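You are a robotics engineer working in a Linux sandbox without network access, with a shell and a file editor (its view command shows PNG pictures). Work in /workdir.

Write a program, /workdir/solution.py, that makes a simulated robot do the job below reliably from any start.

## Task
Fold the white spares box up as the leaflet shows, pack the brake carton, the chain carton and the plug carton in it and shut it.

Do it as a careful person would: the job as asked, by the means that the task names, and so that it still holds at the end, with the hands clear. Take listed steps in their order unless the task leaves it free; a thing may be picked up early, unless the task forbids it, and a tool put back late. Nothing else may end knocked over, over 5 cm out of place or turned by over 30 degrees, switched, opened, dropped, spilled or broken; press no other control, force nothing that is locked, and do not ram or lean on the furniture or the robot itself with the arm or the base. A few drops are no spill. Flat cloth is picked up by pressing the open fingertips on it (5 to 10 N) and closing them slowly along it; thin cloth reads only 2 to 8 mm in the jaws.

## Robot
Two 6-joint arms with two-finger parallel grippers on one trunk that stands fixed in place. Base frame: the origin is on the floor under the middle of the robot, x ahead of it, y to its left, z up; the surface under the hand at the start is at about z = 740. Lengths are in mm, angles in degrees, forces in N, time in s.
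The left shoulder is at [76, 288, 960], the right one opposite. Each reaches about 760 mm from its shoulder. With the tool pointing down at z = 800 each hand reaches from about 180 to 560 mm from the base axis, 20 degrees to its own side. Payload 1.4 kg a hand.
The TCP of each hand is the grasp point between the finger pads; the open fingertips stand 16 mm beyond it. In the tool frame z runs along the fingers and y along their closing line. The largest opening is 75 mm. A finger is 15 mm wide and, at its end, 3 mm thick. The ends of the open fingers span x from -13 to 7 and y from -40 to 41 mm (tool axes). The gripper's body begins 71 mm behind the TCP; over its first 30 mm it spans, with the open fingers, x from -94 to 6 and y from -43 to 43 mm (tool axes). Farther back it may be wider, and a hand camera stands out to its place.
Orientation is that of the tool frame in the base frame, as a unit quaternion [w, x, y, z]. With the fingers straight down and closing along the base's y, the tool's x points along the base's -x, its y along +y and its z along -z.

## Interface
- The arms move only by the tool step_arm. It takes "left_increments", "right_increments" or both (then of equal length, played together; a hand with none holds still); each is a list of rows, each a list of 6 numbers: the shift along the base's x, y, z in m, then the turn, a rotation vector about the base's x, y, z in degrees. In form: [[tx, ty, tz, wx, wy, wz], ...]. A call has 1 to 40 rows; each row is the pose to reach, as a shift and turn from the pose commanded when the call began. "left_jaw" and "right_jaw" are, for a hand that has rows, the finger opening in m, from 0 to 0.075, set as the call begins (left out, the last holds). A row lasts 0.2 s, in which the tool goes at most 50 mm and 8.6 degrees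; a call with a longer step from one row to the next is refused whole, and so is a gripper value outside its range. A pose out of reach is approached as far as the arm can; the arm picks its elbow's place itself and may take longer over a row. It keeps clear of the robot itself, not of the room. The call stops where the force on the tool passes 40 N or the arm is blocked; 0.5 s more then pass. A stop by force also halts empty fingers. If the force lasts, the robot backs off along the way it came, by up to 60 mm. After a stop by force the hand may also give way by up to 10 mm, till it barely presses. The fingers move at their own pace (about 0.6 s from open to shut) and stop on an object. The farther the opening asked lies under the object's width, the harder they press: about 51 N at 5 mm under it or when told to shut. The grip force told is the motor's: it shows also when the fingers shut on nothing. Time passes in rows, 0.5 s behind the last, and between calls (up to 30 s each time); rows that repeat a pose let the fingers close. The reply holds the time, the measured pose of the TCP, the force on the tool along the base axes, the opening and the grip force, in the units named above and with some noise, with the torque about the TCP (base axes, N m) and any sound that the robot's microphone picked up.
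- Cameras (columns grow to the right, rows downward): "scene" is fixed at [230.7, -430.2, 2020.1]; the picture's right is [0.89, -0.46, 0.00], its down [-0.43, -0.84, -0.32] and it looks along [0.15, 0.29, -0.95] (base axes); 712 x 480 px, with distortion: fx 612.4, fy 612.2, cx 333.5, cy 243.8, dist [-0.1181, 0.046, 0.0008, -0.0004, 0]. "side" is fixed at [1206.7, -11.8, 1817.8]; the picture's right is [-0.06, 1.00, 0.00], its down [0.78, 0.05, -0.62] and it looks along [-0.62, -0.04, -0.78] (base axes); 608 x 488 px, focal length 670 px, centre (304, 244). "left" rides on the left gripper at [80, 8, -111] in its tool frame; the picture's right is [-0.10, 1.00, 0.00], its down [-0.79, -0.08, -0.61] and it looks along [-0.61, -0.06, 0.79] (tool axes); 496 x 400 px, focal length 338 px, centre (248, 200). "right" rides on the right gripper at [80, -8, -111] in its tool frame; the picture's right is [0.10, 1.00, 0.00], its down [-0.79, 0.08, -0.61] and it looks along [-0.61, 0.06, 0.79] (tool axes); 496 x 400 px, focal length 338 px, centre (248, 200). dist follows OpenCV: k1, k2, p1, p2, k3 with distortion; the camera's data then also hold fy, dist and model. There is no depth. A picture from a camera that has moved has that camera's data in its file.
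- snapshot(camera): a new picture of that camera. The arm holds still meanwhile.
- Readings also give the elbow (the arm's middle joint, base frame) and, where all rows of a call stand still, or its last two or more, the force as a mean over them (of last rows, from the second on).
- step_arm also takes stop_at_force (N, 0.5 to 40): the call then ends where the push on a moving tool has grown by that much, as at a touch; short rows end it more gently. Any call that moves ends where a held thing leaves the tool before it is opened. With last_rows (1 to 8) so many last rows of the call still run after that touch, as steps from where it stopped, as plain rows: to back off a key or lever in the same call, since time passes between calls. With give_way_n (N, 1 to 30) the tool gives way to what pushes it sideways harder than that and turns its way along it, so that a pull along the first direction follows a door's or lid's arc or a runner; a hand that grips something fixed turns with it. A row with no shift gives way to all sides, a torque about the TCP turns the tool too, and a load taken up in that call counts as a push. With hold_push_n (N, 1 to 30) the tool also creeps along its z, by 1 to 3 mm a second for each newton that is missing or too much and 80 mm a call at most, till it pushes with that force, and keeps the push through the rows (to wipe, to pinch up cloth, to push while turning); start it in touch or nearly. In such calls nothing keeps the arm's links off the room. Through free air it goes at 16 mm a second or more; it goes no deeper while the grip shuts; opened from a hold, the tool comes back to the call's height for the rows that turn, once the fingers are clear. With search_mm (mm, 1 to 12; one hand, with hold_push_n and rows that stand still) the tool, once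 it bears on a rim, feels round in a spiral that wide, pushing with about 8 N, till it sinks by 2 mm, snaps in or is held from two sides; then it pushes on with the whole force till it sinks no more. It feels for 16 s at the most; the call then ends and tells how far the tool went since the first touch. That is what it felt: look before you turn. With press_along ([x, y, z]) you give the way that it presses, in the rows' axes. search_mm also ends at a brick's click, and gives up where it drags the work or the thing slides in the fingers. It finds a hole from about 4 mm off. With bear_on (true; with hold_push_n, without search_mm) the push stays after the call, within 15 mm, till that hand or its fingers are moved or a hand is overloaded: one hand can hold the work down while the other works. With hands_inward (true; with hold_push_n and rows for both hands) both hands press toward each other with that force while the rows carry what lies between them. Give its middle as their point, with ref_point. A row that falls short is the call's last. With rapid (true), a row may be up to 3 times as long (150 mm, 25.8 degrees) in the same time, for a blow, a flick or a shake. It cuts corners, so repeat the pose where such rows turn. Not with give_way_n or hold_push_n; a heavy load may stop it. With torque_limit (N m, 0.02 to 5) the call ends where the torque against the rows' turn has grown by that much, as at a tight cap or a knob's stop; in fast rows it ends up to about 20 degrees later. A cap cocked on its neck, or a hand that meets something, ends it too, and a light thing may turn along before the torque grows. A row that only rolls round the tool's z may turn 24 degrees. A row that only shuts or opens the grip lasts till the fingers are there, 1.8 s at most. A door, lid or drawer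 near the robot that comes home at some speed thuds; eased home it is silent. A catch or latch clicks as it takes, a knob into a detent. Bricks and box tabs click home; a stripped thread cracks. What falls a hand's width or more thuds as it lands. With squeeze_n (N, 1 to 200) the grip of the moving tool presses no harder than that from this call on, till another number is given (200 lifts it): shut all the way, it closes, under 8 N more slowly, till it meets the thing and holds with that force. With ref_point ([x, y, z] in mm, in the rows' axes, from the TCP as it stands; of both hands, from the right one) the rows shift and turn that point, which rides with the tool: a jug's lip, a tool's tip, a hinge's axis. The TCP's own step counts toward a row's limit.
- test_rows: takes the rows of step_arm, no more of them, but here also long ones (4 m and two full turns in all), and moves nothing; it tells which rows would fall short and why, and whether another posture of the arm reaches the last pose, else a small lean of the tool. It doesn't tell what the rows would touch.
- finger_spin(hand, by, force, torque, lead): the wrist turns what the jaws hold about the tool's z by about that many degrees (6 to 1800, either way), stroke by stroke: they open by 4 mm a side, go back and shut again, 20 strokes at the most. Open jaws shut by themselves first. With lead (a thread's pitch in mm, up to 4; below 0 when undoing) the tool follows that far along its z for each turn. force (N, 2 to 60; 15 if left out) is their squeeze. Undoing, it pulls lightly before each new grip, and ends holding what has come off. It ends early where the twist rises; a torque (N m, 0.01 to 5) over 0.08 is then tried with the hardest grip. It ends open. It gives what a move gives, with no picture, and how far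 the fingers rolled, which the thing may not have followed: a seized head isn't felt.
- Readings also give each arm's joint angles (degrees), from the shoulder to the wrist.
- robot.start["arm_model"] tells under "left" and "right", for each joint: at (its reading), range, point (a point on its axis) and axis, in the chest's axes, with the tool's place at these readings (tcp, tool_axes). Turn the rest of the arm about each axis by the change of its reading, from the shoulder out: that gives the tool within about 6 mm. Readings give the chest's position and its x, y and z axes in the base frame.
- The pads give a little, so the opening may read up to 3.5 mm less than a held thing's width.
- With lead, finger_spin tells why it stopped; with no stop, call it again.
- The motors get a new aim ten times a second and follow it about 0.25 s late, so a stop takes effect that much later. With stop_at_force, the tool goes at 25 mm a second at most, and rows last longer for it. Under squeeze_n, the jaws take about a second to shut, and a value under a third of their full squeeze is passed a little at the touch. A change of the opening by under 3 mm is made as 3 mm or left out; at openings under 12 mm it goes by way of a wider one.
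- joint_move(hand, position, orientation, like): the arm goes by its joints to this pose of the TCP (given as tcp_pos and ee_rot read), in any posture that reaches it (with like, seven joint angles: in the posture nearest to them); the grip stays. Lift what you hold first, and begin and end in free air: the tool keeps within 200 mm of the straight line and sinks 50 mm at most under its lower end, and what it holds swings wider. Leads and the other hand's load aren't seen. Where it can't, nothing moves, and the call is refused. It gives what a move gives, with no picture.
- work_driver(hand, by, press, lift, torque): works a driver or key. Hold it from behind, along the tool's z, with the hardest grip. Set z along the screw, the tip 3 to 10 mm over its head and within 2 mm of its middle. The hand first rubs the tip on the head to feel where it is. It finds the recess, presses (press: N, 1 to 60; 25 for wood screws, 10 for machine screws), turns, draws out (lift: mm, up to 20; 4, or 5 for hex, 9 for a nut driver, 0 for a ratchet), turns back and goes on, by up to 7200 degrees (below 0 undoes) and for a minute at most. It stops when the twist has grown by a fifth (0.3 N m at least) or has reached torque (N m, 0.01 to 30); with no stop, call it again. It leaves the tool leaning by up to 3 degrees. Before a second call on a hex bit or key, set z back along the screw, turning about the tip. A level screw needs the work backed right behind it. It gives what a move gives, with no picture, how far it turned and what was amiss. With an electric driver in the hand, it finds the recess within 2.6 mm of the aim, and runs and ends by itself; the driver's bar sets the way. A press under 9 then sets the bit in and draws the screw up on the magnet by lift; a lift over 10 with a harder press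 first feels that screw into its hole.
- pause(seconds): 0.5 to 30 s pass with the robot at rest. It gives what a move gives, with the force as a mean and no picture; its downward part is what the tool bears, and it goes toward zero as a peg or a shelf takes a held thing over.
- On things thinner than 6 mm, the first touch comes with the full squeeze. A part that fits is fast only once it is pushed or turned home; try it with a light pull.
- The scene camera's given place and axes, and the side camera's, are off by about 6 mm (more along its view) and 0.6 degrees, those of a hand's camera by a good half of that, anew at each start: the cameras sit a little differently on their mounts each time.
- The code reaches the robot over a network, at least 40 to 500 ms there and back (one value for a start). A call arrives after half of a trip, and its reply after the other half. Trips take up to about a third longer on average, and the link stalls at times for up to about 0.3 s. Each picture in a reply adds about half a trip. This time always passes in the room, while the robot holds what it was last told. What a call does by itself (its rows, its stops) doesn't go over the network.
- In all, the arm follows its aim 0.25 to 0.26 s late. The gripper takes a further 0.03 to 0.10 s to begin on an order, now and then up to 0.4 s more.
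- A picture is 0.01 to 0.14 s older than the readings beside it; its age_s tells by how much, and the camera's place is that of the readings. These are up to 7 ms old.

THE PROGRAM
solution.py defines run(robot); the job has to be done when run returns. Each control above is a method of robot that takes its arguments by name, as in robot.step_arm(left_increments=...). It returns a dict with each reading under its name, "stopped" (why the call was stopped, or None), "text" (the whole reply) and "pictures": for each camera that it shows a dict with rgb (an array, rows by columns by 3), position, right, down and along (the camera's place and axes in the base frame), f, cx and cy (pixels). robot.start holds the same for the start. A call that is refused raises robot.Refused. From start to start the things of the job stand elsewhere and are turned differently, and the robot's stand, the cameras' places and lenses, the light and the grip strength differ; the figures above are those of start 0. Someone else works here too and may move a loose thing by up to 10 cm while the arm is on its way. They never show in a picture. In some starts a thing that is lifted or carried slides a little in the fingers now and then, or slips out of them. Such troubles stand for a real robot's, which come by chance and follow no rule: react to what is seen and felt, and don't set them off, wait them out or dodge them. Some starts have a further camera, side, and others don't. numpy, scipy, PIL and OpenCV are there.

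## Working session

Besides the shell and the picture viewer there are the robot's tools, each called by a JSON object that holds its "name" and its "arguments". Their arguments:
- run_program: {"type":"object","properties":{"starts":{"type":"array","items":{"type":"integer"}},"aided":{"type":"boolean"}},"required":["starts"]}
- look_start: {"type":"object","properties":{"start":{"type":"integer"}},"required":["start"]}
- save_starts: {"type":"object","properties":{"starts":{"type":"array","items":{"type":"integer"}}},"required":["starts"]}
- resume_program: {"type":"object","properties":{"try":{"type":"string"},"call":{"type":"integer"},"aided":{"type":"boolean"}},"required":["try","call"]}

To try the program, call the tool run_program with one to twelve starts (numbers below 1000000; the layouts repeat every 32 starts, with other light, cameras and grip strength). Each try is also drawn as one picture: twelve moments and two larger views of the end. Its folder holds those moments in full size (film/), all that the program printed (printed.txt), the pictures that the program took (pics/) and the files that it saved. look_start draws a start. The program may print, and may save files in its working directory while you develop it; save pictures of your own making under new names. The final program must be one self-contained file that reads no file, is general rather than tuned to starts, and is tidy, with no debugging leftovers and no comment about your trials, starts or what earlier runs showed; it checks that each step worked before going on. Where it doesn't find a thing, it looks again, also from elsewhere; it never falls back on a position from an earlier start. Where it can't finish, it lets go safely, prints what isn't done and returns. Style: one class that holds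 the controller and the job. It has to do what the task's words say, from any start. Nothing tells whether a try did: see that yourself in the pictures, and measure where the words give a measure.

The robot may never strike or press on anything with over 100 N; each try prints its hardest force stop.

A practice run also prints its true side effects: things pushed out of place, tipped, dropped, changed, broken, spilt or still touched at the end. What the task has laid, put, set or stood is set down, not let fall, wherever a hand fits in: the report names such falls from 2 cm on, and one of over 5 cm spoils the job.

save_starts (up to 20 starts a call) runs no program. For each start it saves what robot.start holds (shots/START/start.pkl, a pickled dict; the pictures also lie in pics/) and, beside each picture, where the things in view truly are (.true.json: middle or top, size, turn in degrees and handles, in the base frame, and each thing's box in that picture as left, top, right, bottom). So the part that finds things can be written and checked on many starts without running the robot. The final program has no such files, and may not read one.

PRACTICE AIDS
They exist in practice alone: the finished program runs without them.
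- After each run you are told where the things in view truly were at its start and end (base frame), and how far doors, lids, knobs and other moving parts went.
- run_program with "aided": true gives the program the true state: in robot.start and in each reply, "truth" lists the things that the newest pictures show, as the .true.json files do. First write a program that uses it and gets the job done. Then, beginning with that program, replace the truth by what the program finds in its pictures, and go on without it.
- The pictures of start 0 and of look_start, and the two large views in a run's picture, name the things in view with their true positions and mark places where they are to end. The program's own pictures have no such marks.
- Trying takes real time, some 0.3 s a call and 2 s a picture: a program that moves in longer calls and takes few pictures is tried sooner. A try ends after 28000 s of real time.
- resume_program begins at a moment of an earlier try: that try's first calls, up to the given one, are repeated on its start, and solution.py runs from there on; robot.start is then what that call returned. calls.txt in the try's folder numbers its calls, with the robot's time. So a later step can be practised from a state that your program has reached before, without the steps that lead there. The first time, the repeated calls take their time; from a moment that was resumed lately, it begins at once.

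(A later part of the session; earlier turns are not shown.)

```bash
cd /workdir && wc -l dev/*.py && cat dev/a_geo.py dev/d_core.py
```

```text
  171 dev/a_geo.py
  190 dev/b_pic.py
   81 dev/base.py
   72 dev/c_arm.py
  228 dev/d_core.py
   29 dev/e1.py
   18 dev/e2.py
   24 dev/e3.py
   14 dev/e4.py
   15 dev/e5.py
  268 dev/e_job1.py
   83 dev/e_job2.py
   76 dev/e_job3.py
  113 dev/e_job4.py
   44 dev/e_job6.py
  354 dev/geo.py
   46 dev/solver.py
    1 dev/x0.py
   12 dev/x1.py
    3 dev/x2.py
   18 dev/x3.py
   61 dev/z_dev.py
 1921 total
from types import SimpleNamespace

import cv2
import numpy as np
from scipy import ndimage
from scipy.spatial import cKDTree
from scipy.spatial.transform import Rotation

TABLE = 740.0
CARD = 3.0
EX, EY, EZ = np.eye(3)


# ---------------------------------------------------------------- geometry

def vec(*values):
    return np.array(values, float)


def unit(v):
    return v / np.linalg.norm(v, axis=-1, keepdims=True)


def turn(axis, degrees):
    x, y, z = unit(np.asarray(axis, float))
    cross, angle = np.array([[0, -z, y], [z, 0, -x], [-y, x, 0]]), np.radians(degrees)
    return np.eye(3) + np.sin(angle) * cross + (1 - np.cos(angle)) * cross @ cross


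def rotvec(matrix):
    return Rotation.from_matrix(matrix).as_rotvec(degrees=True)


def matrix(degrees):
    return Rotation.from_rotvec(np.array(degrees, float), degrees=True).as_matrix()


def from_quaternion(q):
    return Rotation.from_quat([*q[1:], q[0]]).as_matrix()


def polar(degrees):
    return vec(np.cos(np.radians(degrees)), np.sin(np.radians(degrees)), 0)


def bearing(v):
    return np.degrees(np.arctan2(v[1], v[0]))


def wrap(degrees):
    return (degrees + 180) % 360 - 180


def tool(heading=0.0, pitch=0.0, roll=0.0):
    """Tool axes. The hand's front faces the heading; the fingers point down, by pitch to the front, by roll to its left."""
    return turn(EZ, heading) @ turn(EY, -pitch) @ turn(EX, roll) @ np.diag([-1.0, 1.0, -1.0])


# ---------------------------------------------------------------- the blank
# Box frame: origin under the middle of the floor, x to the right, y to the lid, z up.

def mirrored(points):
    return [(-x, y) for x, y in points]


def symmetric(points):
    return points + mirrored(points)[::-1]


def blank_panels():
    """name: (parent, a point of the crease, direction from the crease into the panel, convex outline)."""
    panels = {
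        'floor': (None, (0, 0), (0, 1), symmetric([(96.5, -76.5), (96.5, 76.5)])),
        'front': ('floor', (0, -76.5), (0, -1), symmetric([(96.5, -124.5), (96.5, -76.5)])),
        'top': ('front', (0, -124.5), (0, -1), symmetric([(93.5, -130.8), (93.5, -124.5)])),
        'inner': ('top', (0, -130.8), (0, -1), symmetric([(91, -178), (93.5, -130.8)])),
        'back': ('floor', (0, 76.5), (0, 1), symmetric([(96.5, 76.5), (96.5, 124.8)])),
        'lid': ('back', (0, 124.8), (0, 1), symmetric([(92.7, 124.8), (92.7, 268)])),
        'flap': ('lid', (0, 268), (0, 1), symmetric([(86, 268), (76, 308)])),
    }
    for side, sign in (('left', -1), ('right', 1)):
        flip = mirrored if sign < 0 else list
        panels[side + ' side'] = ('floor', (sign * 96.5, 0), (sign, 0),
                                  flip([(96.5, -73.5), (144.5, -73.5), (144.5, 73.5), (96.5, 73.5)]))
        panels[side + ' front ear'] = (side + ' side', (0, -73.5), (0, -1),
                                       flip([(100, -73.5), (100, -133.5), (133, -133.5), (143, -113), (143, -73.5)]))
        panels[side + ' back ear'] = (side + ' side', (0, 73.5), (0, 1),
                                      flip([(100, 73.5), (143, 73.5), (143, 109), (133, 128.5), (100, 128.5)]))
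        panels[side + ' wing'] = ('lid', (sign * 92.7, 0), (sign, 0),
                                  flip([(92.7, 130.5), (100, 132.5), (109, 139), (116, 147), (125, 161), (132.5, 176),
                                        (132.5, 245), (92.7, 261)]))
    return panels


PANELS = blank_panels()
CREASES = [name for name in PANELS if name != 'floor']


def anticlockwise(points):
    points = np.array(points, float)
    return points if cv2.contourArea(points.astype(np.float32), True) > 0 else points[::-1]


OUTLINES = {name: anticlockwise(panel[3]) for name, panel in PANELS.items()}


def within(outline, xy, margin=0.0):
    """Which of the flat points lie within a convex anticlockwise outline."""
    along = unit(np.roll(outline, -1, 0) - outline)
    outward = np.stack([along[:, 1], -along[:, 0]], 1)
    return (xy @ outward.T - (outline * outward).sum(1) < margin).all(-1)


def rim_samples(step=5.0):
    """Points on the rims of all panels: panel, flat place, outward direction, whether the rim is a cut, whether a slot's."""
    rims = [(name, outline, 1) for name, outline in OUTLINES.items()]
    for sign in (-1, 1):
        slot = [(sign * 35, -72.7), (sign * 71.5, -72.7), (sign * 71.5, -68.3), (sign * 35, -68.3)]
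        rims.append(('floor', anticlockwise(slot), -1))
    rows = []
    for name, outline, facing in rims:
        for a, b in zip(outline, np.roll(outline, -1, 0)):
            count = max(1, round(np.linalg.norm(b - a) / step))
            along = unit(b - a)
            outward = facing * vec(along[1], -along[0])
            for share in (np.arange(count) + 0.5) / count:
                point = a + share * (b - a)
                cut = facing < 0 or not any(within(o, point + outward) for o in OUTLINES.values())
                if name == 'inner' and outward[1] < -0.9 and 36 < abs(point[0]) < 70:
                    point = point + CARD * outward
                rows.append((list(PANELS).index(name), *point, *outward, cut, facing < 0))
    rows = np.array(rows, float)
    flat = np.zeros((len(rows), 1))
    return rows[:, 0].astype(int), np.hstack([rows[:, 1:3], flat]), np.hstack([rows[:, 3:5], flat]), rows[:, 5] > 0, rows[:, 6] > 0


RIM_PANEL, RIM_POINT, RIM_OUT, RIM_CUT, RIM_SLOT = rim_samples()


def panel_frames(angles):
    """For each panel the rotation and shift that take its flat mid-plane into the box frame."""
    frames = {}
    for name, (parent, point, inward, _) in PANELS.items():
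        if parent is None:
            frames[name] = np.eye(3), vec(0, 0, CARD / 2)
            continue
        rot, shift = frames[parent]
        fold, point = turn(np.cross(vec(*inward, 0), EZ), angles[name]), vec(*point, 0)
        frames[name] = rot @ fold, shift + rot @ (point - fold @ point)
    return frames


def card_points(angles):
    """Points all over the card (box frame)."""
    grid = np.mgrid[-140:141:20, -170:301:20, 0:1].reshape(3, -1).T
    return np.vstack([np.vstack([RIM_POINT[RIM_PANEL == i][::2], grid[within(OUTLINES[name], grid[:, :2])]]) @ rot.T + shift
                      for i, (name, (rot, shift)) in enumerate(panel_frames(angles).items())])


def card_depth(frames, eye, rays):
    """Per panel, at how many ray lengths from the eye each ray meets it (infinite where it does not)."""
    depths = []
    for name, (rot, shift) in frames.items():
        origin, along = (eye - shift) @ rot, rays @ rot
        origin[2] -= np.sign(origin[2]) * CARD / 2
        reach = -origin[2] / np.where(np.abs(along[:, 2]) < 1e-9, 1e-9, along[:, 2])
        hit = within(OUTLINES[name], origin[:2] + reach[:, None] * along[:, :2], 0.3) & (reach > 0)
        depths.append(np.where(hit, reach, np.inf))
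    return np.array(depths)


# ---------------------------------------------------------------- the job

HANDS = ('left', 'right')
OTHER = {'left': 'right', 'right': 'left'}
TWISTS = {'left': (-80, 80), 'right': (-100, 95)}
ERRORS = {'left': slice(0, 14), 'right': slice(14, 28)}
PLACE = slice(28, 31)
PARKED = {'left': (vec(280, 480, 1000), tool(40)), 'right': (vec(280, -450, 1000), tool(-30))}
SIDES = ('left side', 'right side')
SHUT_FINGERS = np.array([(x, sign * y, z) for x, y, z in ((6, 3, 0), (-6, 3, 0), (6, 9, -21), (-24, 6, -21)) for sign in (-1, 1)], float)
WALL = 48.0
SQUARE = 4.0
BOARD = vec(160, 280)
NEAR, FAR = 235.0, 672.0
OPEN = 75.0
DOWN = [0, 0, -1]


class Unfinished(Exception):
    pass


class BoxFolder:
    def __init__(self, robot):
        self.robot, self.reply = robot, robot.start
        self.arms = {hand: arm_of(robot.start, hand) for hand in HANDS}
        self.state = np.zeros(31)
        self.covariance = np.diag(np.r_[ERROR_SPREAD, ERROR_SPREAD, 15, 15, 3] ** 2)
        self.angles = dict.fromkeys(CREASES, 0.0)
        self.doubts = dict.fromkeys(CREASES, 0.0)
        self.mounts = {hand: [] for hand in HANDS}
        self.strain = {}
        self.aims = {hand: self.pose(hand) for hand in HANDS}

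    # ------------------------------------------------------------ readings

    def call(self, control, **arguments):
        reply = getattr(self.robot, control)(**arguments)
        self.reply = {**self.reply, **reply}
        return reply

    def read_pose(self, hand):
        return vec(*self.reply[hand + '_tcp_pos']), from_quaternion(self.reply[hand + '_ee_rot'])

    def joints(self, hand):
        return vec(*self.reply[hand + '_joint angles'])[JOINTS]

    def pose(self, hand, state=None):
        """Where the hand truly is, as far as its errors are known."""
        place, rot = self.read_pose(hand)
        shift, tilt = hand_error(self.arms[hand], self.joints(hand), (self.state if state is None else state)[ERRORS[hand]])
        return place + shift, tilt @ rot

    def as_read(self, hand, pose):
        """What the hand reads when it truly is at a pose."""
        arm, errors = self.arms[hand], self.state[ERRORS[hand]]
        shift, tilt = hand_error(arm, inverse(arm, pose)[0] - errors[:6], errors)
        return pose[0] - shift, tilt.T @ pose[1]

    def leeway(self, hand, pose):
        return inverse(self.arms[hand], self.as_read(hand, pose))[1]

    def reaches(self, hand, pose, margin=3.0):
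        return self.leeway(hand, pose) > margin

    def width(self, hand):
        return self.reply[hand + '_width']

    def force(self, hand):
        return vec(*self.reply[hand + '_contact_force'])

    # ------------------------------------------------------------ the box

    def blank(self, state=None):
        x, y, yaw = (self.state if state is None else state)[PLACE]
        return SimpleNamespace(rot=turn(EZ, yaw), origin=vec(x, y, TABLE), angles=dict(self.angles))

    def world(self, point):
        blank = self.blank()
        return blank.origin + blank.rot @ vec(*point)

    def at(self, point, axes, finger=0.0):
        """The pose that puts a fingertip (finger: its place along the tool's y) at a point; all in the box frame."""
        return self.world(point - axes @ vec(0, finger, TIP)), self.blank().rot @ axes

    def tip(self, hand, finger=0.0):
        """Where a fingertip is, in the box frame."""
        blank, (place, rot) = self.blank(), self.pose(hand)
        return (place + rot @ vec(0, finger, TIP) - blank.origin) @ blank.rot

    def disturbed(self, shift=4.0, angle=2.0):
        self.covariance[PLACE, PLACE] += np.diag(vec(shift, shift, angle) ** 2)

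    def expect(self, doubt, angles):
        self.angles.update(angles)
        self.doubts.update(dict.fromkeys(angles, doubt))

    # ------------------------------------------------------------ moving

    def move(self, hand, *poses, speed=40.0, spin=8.0, rest=0, jaw=None, **options):
        """Lead a hand through true poses (speed and spin per row); tells whether it was stopped."""
        keys = [self.as_read(hand, pose) for pose in (self.aims[hand], *poses)]
        rows = []
        for (place, rot), (next_place, next_rot) in zip(keys, keys[1:]):
            swing = rotvec(next_rot @ rot.T)
            count = int(np.ceil(max(np.linalg.norm(next_place - place) / speed, np.linalg.norm(swing) / spin, 0.01)))
            rows += [(place + share * (next_place - place), matrix(share * swing) @ rot) for share in np.arange(1, count + 1) / count]
        rows += [keys[-1]] * rest
        if jaw is not None:
            options[hand + '_jaw'] = float(np.clip(jaw, 0, OPEN)) / 1000
        place, rot = keys[0]
        for first in range(0, len(rows), 40):
            part = rows[first:first + 40]
            options[hand + '_increments'] = [[*map(float, (p - place) / 1000), *map(float, rotvec(r @ rot.T))] for p, r in part]
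            reply = self.call('step_arm', **options)
            if reply['stopped'] or 'out of reach' in reply['text']:
                self.aims[hand] = self.pose(hand)
                return True
            place, rot = part[-1]
        if 'hold_push_n' in options:
            self.aims[hand] = self.pose(hand)
        elif poses:
            self.aims[hand] = poses[-1]
        return False

    def allowed(self, hand, poses):
        """Whether the robot would lead a hand through these poses."""
        (place, rot), *keys = (self.as_read(hand, pose) for pose in (self.aims[hand], *poses))
        rows = [[*map(float, (p - place) / 1000), *map(float, rotvec(r @ rot.T))] for p, r in keys]
        return 'short' not in self.call('test_rows', **{hand + '_increments': rows})['text']

    def settle(self, hand, pose, within=1.0, tries=3):
        """Bring a free hand to a pose by its readings; tells how far off it stays."""
        for attempt in range(tries + 1):
            now = self.pose(hand)
            miss = max(np.linalg.norm(pose[0] - now[0]), np.linalg.norm(rotvec(pose[1] @ now[1].T)))
            if miss < within or attempt == tries:
                break
            self.aims[hand] = now
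            if self.move(hand, pose):
                return miss
        self.aims[hand] = pose
        return miss

    def steer(self, hand, poses, jaws=None, most=12.0):
        """Lead a hand through poses one by one, and make up at each for what it trails (by most at the most)."""
        ahead = np.zeros(3)
        for pose, jaw in zip(poses, jaws or [None] * len(poses)):
            place, rot = self.aims[hand]
            wanted = ahead + 0.8 * (place - self.pose(hand)[0])
            wanted *= most / max(most, np.linalg.norm(wanted))
            self.aims[hand], ahead = (place - wanted + ahead, rot), wanted
            if self.move(hand, pose, speed=6, spin=4, jaw=jaw):
                ahead = np.zeros(3)
                if self.move(hand, pose, speed=6, spin=4, jaw=jaw):
                    return True
            self.log('steer', hand, finger=self.width(hand) / 2)
        self.aims[hand] = self.aims[hand][0] + ahead, self.aims[hand][1]
        return False

    # ------------------------------------------------------------ looking

    def hand_view(self, hand):
        """A new picture of a hand's camera, put where the camera truly is."""
        view = view_of(self.call('snapshot', camera=hand)['pictures'][hand])
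        read_place, read_rot = self.read_pose(hand)
        width = self.width(hand)
        if width > 40 and len(self.mounts[hand]) < 9:
            offset = mount_offset(view, read_place, read_rot, width)
            self.mounts[hand] += [] if offset is None else [offset]
        place, rot = self.pose(hand)
        mount = np.median(self.mounts[hand], 0) if self.mounts[hand] else np.zeros(3)
        view.eye = place + rot @ ((view.eye - read_place) @ read_rot + mount)
        view.axes = rot @ read_rot.T @ view.axes
        for owner in HANDS:
            place, rot = self.pose(owner)
            bodies = [finger_body(self.width(owner), sign) for sign in (-1, 1)] + [PALM] + ([] if owner == hand else [WRIST])
            for body in bodies:
                points = place + body @ rot.T
                if owner == hand or ((points - view.eye) @ view.axes[:, 2]).min() > 20:
                    hide(view, points, 6)
        return view

    def look(self, hand, guesses=({},)):
        """Fit the box in a hand's picture, and learn from it the box's place, its creases and the hand's errors."""
        view = self.hand_view(hand)
        place, rot = self.pose(hand)
        self.covariance[ERRORS[hand], ERRORS[hand]] += np.diag(np.r_[np.zeros(3), np.full(3, 0.1), np.zeros(5), np.full(3, 0.3)] ** 2)
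        used = np.r_[ERRORS[hand], PLACE]

        def misfit(state, seen):
            blank, (hand_place, hand_rot) = self.blank(state), self.pose(hand, state)
            in_box = blank.origin + blank.rot @ seen.rot.T @ (place - seen.origin)
            return np.r_[rotvec(hand_rot @ rot.T @ seen.rot @ blank.rot.T), hand_place - in_box]

        def slopes(state, seen):
            result, now = np.zeros((6, len(state))), misfit(state, seen)
            for i in used:
                result[:, i] = (misfit(state + 0.01 * np.eye(len(state))[i], seen) - now) / 0.01
            return result

        slope = slopes(self.state, self.blank())
        spread = 1.5 * np.sqrt(np.diag(slope @ self.covariance @ slope.T)) + vec(1, 1, 1, 2, 2, 2)
        loose = {name: doubt for name, doubt in self.doubts.items() if doubt > 0}
        fit = fit_blank(view, self.blank(), place, spread, loose, guesses)
        self.report(hand, view, fit)
        if fit is None or fit.found < 25 or fit.share < 0.6:
            return None
        noise = fit.covariance[:6, :6] + np.diag(vec(0.15, 0.15, 0.15, 0.4, 0.4, 0.4) ** 2)
        state, miss = self.state, misfit(self.state, fit.blank)
        surprise = miss @ np.linalg.solve(slope @ self.covariance @ slope.T + noise, miss)
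        if surprise > 15:
            self.disturbed(0.5 * np.linalg.norm(miss[3:5]), 0.5 * abs(miss[2]))
            noise = noise * max(1.0, miss @ np.linalg.solve(slope @ self.covariance @ slope.T + noise, miss) / 10)
        for _ in range(2):
            gain = self.covariance @ slope.T @ np.linalg.inv(slope @ self.covariance @ slope.T + noise)
            state = self.state - gain @ (misfit(state, fit.blank) + slope @ (self.state - state))
            last, slope = slope, slopes(state, fit.blank)
        aims = {owner: self.as_read(owner, self.aims[owner]) for owner in HANDS}
        self.state, self.covariance = state, self.covariance - gain @ last @ self.covariance
        for owner, (aim_place, aim_rot) in aims.items():
            shift, tilt = hand_error(self.arms[owner], self.joints(owner), state[ERRORS[owner]])
            self.aims[owner] = aim_place + shift, tilt @ aim_rot
        for name, variance in zip(loose, np.diag(fit.covariance)[6:]):
            if fit.support[name] >= 4:
                self.angles[name], self.doubts[name] = fit.blank.angles[name], max(np.sqrt(variance), 3.0)
        return fit
```

```bash
cd /workdir && cat dev/e_job6.py dev/e_job4.py dev/x2.py dev/z_dev.py mk.sh
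```

```text
    # ------------------------------------------------------------ shutting the lid

    def behind_lid(self, lid, reach):
        """The left hand with its shut fingertips on the lid's back, reach from its crease; the back wall stands upright."""
        return self.at(self.card('lid', (-10, 124.8 + reach, -1.5), back=90, lid=lid), turn(EX, -28) @ tool(0, 5))

    def raise_lid(self):
        """Lead the lid by its far edge till the back wall stands against the ears."""
        def behind_edge(back, lid, off=0.0, rise=0.0):
            axes = turn(EX, -25) @ tool(0, 5)
            return self.at(self.card('lid', (-10, 268, 0), back=back, lid=lid) + axes @ vec(0, 10 + off, 22 - rise), axes)

        back, lid = self.angles['back'], self.angles['lid']
        self.travel('left', behind_edge(back, lid, 40, 30), height=self.clear_height(), jaw=0)
        self.move('left', behind_edge(back, lid, 25), *(behind_edge(angle, lid) for angle in np.linspace(back, 90, 8)), speed=15)
        self.log('lid up', 'left')

    def shut_lid(self):
        """The left hand pushes the lid down. The right one backs the front wall, and then tucks the flap in behind it."""
        def tucking(y, z):
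            return self.at(vec(-20, y, z), turn(EX, 12) @ tool(0, 20))

        def both(steps):
            for lid, reach, pose, jaw in steps:
                self.steer('left', [self.behind_lid(lid, reach)], most=15)
                self.steer('right', [pose], [jaw], most=15)

        self.hold(-15, 32)
        self.raise_lid()
        both([(lid, reach, self.front_grip(), 0) for lid, reach in ((8, 105), (16, 75), (25, 55))])
        both([(lid, reach, self.front_grip(0, roll, jaw), jaw) for lid, reach, roll, jaw in
              ((26, 55, 8, 18), (28, 55, 25, 26), (34, 55, 45, 26), (47, 55, 60, 26), (58, 60, 60, 26), (63, 80, 60, 26), (67, 100, 60, 26))])
        self.move('right', self.front_grip(50, 60, 26), speed=10)
        self.move('right', tucking(-112, 64), jaw=0)
        both([(69, 100, tucking(-100, 60), 0), (70, 100, tucking(-84, 59), 0), (71, 100, tucking(-72, 58), 0), (72, 100, tucking(-64, 57), 0),
              (76, 100, tucking(-65, 57), 0), (81, 100, tucking(-78, 59), 0)])
        self.move('right', tucking(-130, 100))
        self.steer('left', [self.behind_lid(lid, 105) for lid in (86, 90)])
        self.press('left', -10 * EZ, 8)
        self.call('pause', seconds=5)
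        self.log('pressed', 'left')
        self.lift_off('left', 60)
        self.expect(4, {'back': 90, 'lid': 90, 'flap': 92})

    # ------------------------------------------------------------ the right hand holds the box by its front wall

    def front_grip(self, out=0.0, roll=0.0, jaw=9.0):
        """The right hand with its outer fingertip on the front wall, rolled outward about it, or drawn out from there."""
        axes = turn(EX, roll) @ tool(0, 20)
        return self.at(self.grip - out * axes[:, 2], axes, -jaw / 2)

    def hold(self, x=-45, z=14):
        self.grip = vec(x, -77.8, z)
        self.travel('right', self.front_grip(75 - z), height=90, jaw=36)
        self.settle('right', self.front_grip(70 - z), within=1.5)
        self.move('right', self.front_grip(), speed=12)
        self.move('right', rest=1, jaw=0, squeeze_n=200)
        self.disturbed(3, 2)
        self.log('held', 'right')
        if not 5 < self.width('right') < 13:
            raise Unfinished('the front wall is not in the hand')

    def let_go(self):
        self.move('right', rest=1, jaw=36)
        self.move('right', self.front_grip(70), speed=20)
        self.disturbed(3, 2)
        self.travel('right', PARKED['right'], height=100)

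    def shift(self, *place):
        self.slide('right', self.way_to(self.free_place(*place)))
        self.disturbed(5, 2)

    def fold_back_ears(self):
        for name, place, style, view in (('right back ear', (410, 185, 30), (-1, (-90, 90), 15, -25), (60, 120)),
                                         ('left back ear', (440, 175, -28), (1, (-25, 100), 0, -20), (-80, 120))):
            self.shift(*place)
            self.fold_ear('left', name, style, view)
            self.park('left')

    def raise_back(self):
        """Take the box by its left wall and stand it on its back, so that the table bends the back wall up."""
        pose = self.astride('left side', 1, 28)
        self.survey('left', (-80, 40))
        if self.pinch('left', 'left side', pose, 0):
            place, rot = self.aims['left'] = self.pose('left')
            way = [self.swung((place + 2 * EZ, rot), (0, 76.5, 3), EX, -angle) for angle in range(0, 93, 4)]
            while len(way) > 1 and not (self.reaches('left', way[-1]) and self.allowed('left', way)):
                way.pop()
            self.move('left', *way, spin=5)
            self.call('pause', seconds=5)
            self.log(f'tipped {4 * len(way) - 4}', 'left')
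            self.move('left', *way[::-1], (place, rot), spin=5)
            self.log('back', 'left')
            self.expect(15, {'back': 50})
        self.move('left', rest=1, jaw=40)
        self.move('left', pose(0, 110), jaw=40)
        self.disturbed(6, 3)
        self.survey('left', (-120, 40), ({}, {'back': 25}))

    # ------------------------------------------------------------ the wings and the flap

    def on_panel(self, name, point, axes, out=0.0, **angles):
        """The pose that puts the fingertips at a point of a panel, or out from it; point and axes are those of the flat blank."""
        rot, shift = panel_frames({**self.angles, **angles})[name]
        return self.at(rot @ (vec(*point) - out * axes[:, 2]) + shift, rot @ axes)

    def bend_panel(self, name, point, heading, pitch, over, release):
        """Pinch a panel of the raised lid at a point, bend it over and let go of it at the release angle.

        At heading and pitch 0 the fingers come from the flap's end, with the hand's front to the right."""
        def grip(angle, out=0.0):
            return self.on_panel(name, point, turn(EX, -90) @ tool(heading, pitch), out, **{name: angle})

        start = self.angles[name]
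        self.travel('left', grip(start, 48), height=self.clear_height(), jaw=50)
        self.settle('left', grip(start, 48), within=1.5)
        self.move('left', grip(start), speed=12)
        self.move('left', rest=1, jaw=0, squeeze_n=200)
        self.log(name + ' held', 'left')
        if 0.5 < self.width('left') < 7:
            self.move('left', *map(grip, np.linspace(start, over, 10)), spin=6)
            self.settle('left', grip(over), within=2, tries=1)
            self.call('pause', seconds=5)
            self.log('over', 'left')
            self.move('left', *map(grip, np.linspace(over, release, 6)))
            self.expect(10, {name: 0.585 * over})
            start = release
        self.move('left', rest=1, jaw=30)
        self.move('left', grip(start, 50), speed=20)
        self.expect(6, {'back': self.angles['back']})
        self.disturbed(5, 2)
        self.log('bent')

    def crease_wing(self, name):
        place, point, pitch = ((430, 171, -15), (-117, 222, 0), 45) if name == 'left wing' else ((440, 190, 35), (120, 226, 0), -5)
        self.shift(*place)
        self.survey('left', (min(point[0] + 30, 0), 150))
        self.bend_panel(name, point, 0, pitch, 106, 65)
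        self.survey('left', (min(point[0] + 30, 0), 150))
        self.park('left')

    def square_wing(self, name):
        sign = PANELS[name][2][0]
        self.carry('left', self.free_place(345, 270, -95), ['left side'])
        self.survey('left', (0, -10))
        self.bend_panel(name, (sign * 116, 205, 0), 90 + 90 * sign, 90, 160, 95)
        self.expect(6, {'lid': self.angles['lid'], 'flap': self.angles['flap']})
        self.disturbed(15, 5)
        self.survey('left', (0, -10))

    def crease_flap(self):
        self.shift(440, 190, 35)
        self.survey('left', (0, 150))
        self.bend_panel('flap', (0, 286, 0), 0, 0, 102, 62)
        self.survey('left', (0, 150))
        self.park('left')
def job(s):
    s.verbose=True
    s.shut_lid(); s.park('left'); s.park('right'); s.call('pause',seconds=10); s.call('snapshot',camera='side'); s.log('end')
    def report(self, hand, view, fit):
        pass


import pickle,base64,traceback
RESUME=None
np.set_printoptions(precision=1,suppress=True,linewidth=200)
SH={'left front ear':'lfe','right front ear':'rfe','left back ear':'lbe','right back ear':'rbe','left side':'ls','right side':'rs','front wall':'fw','wall top':'wt','inner wall':'iw','back wall':'bw','lid':'lid','left lid wing':'lw','right lid wing':'rw','lid flap':'flap'}
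MY={'lfe':'left front ear','rfe':'right front ear','lbe':'left back ear','rbe':'right back ear','ls':'left side','rs':'right side','fw':'front','wt':'top','iw':'inner','bw':'back','lid':'lid','lw':'left wing','rw':'right wing','flap':'flap'}
def overlay(view,blank):
    im=view.rgb[...,::-1].astype(np.uint8).copy(); im[view.blind>0]//=2
    for u,v in card_edges(view)[0]: im[int(round(v))%im.shape[0],int(round(u))%im.shape[1]]=(0,200,0)
    if blank is not None:
        for u,v in visible_rims(view,blank)[2]: cv2.circle(im,(int(round(u)),int(round(v))),1,(0,0,255),-1)
    return im
class Dev(BoxFolder):
    verbose=True
    def __init__(s,robot):
        s.T={}; s.ang={}; s.shown={}; s.n=0; s.calls=0; s.hist={}; s.note(robot.start)
        if RESUME is None: super().__init__(robot)
        else:
            s.strain={}; s.__dict__.update(pickle.loads(base64.b64decode(RESUME))); s.robot=robot; s.reply={**s.reply,**robot.start}; [a.limits.__setitem__(2,ELBOW) for a in s.arms.values()]; s.note(robot.start)
    def keep(s):
        s.hist[s.calls]=pickle.dumps({k:(v if k!='reply' else {a:b for a,b in v.items() if a not in('pictures','truth')}) for k,v in s.__dict__.items() if k not in('robot','hist')})
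    def finish(s):
        s.keep(); pickle.dump(s.hist,open('states.pkl','wb'))
    def note(s,r):
        for t in r.get('truth',[]) or []:
            s.T[t['name']]=t; n=t['name'].replace('white spares box ','')
            if n in SH: s.ang[SH[n]]=t['now']
    def call(s,control,**a):
        s.keep(); r=super().call(control,**a); s.note(r); s.calls+=1
        x=[l for l in r['text'].split('\n') if l and not l.startswith(('clock','left_','right_','chest','left joints','right joints','truth','stops so far'))]
        if x and control not in('snapshot','test_rows'): print(f'   #{s.calls}',' | '.join(l.replace('the force on the tool changed by as much as was asked','touch').replace("; the commanded pose now lies on the row's line, as far along as the tool got",'').replace('out of reach, approached as far as the arm can','SHORT')[:120] for l in x))
        return r
    def truth_box(s):
        b=s.T['white spares box']; return vec(*b['centre'][:2],b['yaw'])
    def changed(s):
        o=' '.join(f'{k}={v:.0f}' for k,v in s.ang.items() if abs(v-s.shown.get(k,0))>0.9)
        for k,v in s.ang.items():
            if abs(v-s.shown.get(k,0))>0.9: s.shown[k]=v
        if 'white spares box' in s.T:
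            b=(*s.truth_box().astype(int).tolist(),s.T['white spares box']['tilt'])
            if b!=s.shown.get('box'): s.shown['box']=b; o+=f' box{b}'
        return o
    def log(s,tag,*hands,finger=0):
        o=f"[{s.reply['clock']:.0f} #{s.calls}] {tag}:"
        for h in hands: o+=f" {h[0]} tip{s.tip(h,finger if h==hands[0] else 0)} F{(s.force(h)@s.blank().rot).round().astype(int)} w{s.width(h):.0f}"
        print(o,s.changed())
    def report(s,hand,view,fit):
        s.n+=1; s.last=(fit.found,round(fit.share,2)) if fit else None; pickle.dump((view.rgb.astype(np.uint8),{k:v for k,v in view.__dict__.items() if k!='rgb'},s.state.copy(),dict(s.angles),dict(s.doubts),dict(s.ang)),open(f'view{s.calls:03d}.pkl','wb')); cv2.imwrite(f'look{s.calls:03d}.png',cv2.rotate(overlay(view,fit and fit.blank),cv2.ROTATE_180))
    def look(s,hand,guesses=({},)):
        before=s.state[PLACE].copy(); a0=dict(s.angles); fit=super().look(hand,guesses)
        if fit is None: print(f'   #{s.calls} look {hand[0]} FAILED',s.last); return fit
        if s.verbose: print(f'   #{s.calls} look {hand[0]} {fit.found}/{fit.share:.2f} moved{s.state[PLACE]-before}',' '.join(f"{k}={s.angles[m]:.0f}±{s.doubts[m]:.0f}({s.ang.get(k,-1):.0f})" for k,m in MY.items() if abs(s.angles[m]-a0[m])>3 or abs(s.angles[m]-s.ang.get(k,s.angles[m]))>4))
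        return fit
def run(robot):
    s=Dev(robot)
    try: job(s)
    except Exception: print(traceback.format_exc()[-900:])
    s.finish()
#!/bin/bash
# ./mk.sh xN.py [RUN CALL] -> solution.py (dev build, optionally with the state after that call)
cd /workdir/dev; cat a_geo.py b_pic.py c_arm.py d_core.py e_job*.py z_dev.py $1 > ../solution.py
if [ -n "$2" ]; then python3 - "$2" "$3" >> ../solution.py <<'P'
import sys,glob,pickle,base64
d=sorted(glob.glob('/workdir/runs/'+sys.argv[1]+'*'))[-1]
print('RESUME=%r'%base64.b64encode(pickle.load(open(d+'/states.pkl','rb'))[int(sys.argv[2])]))
P
fi
python3 -m py_compile ../solution.py
```

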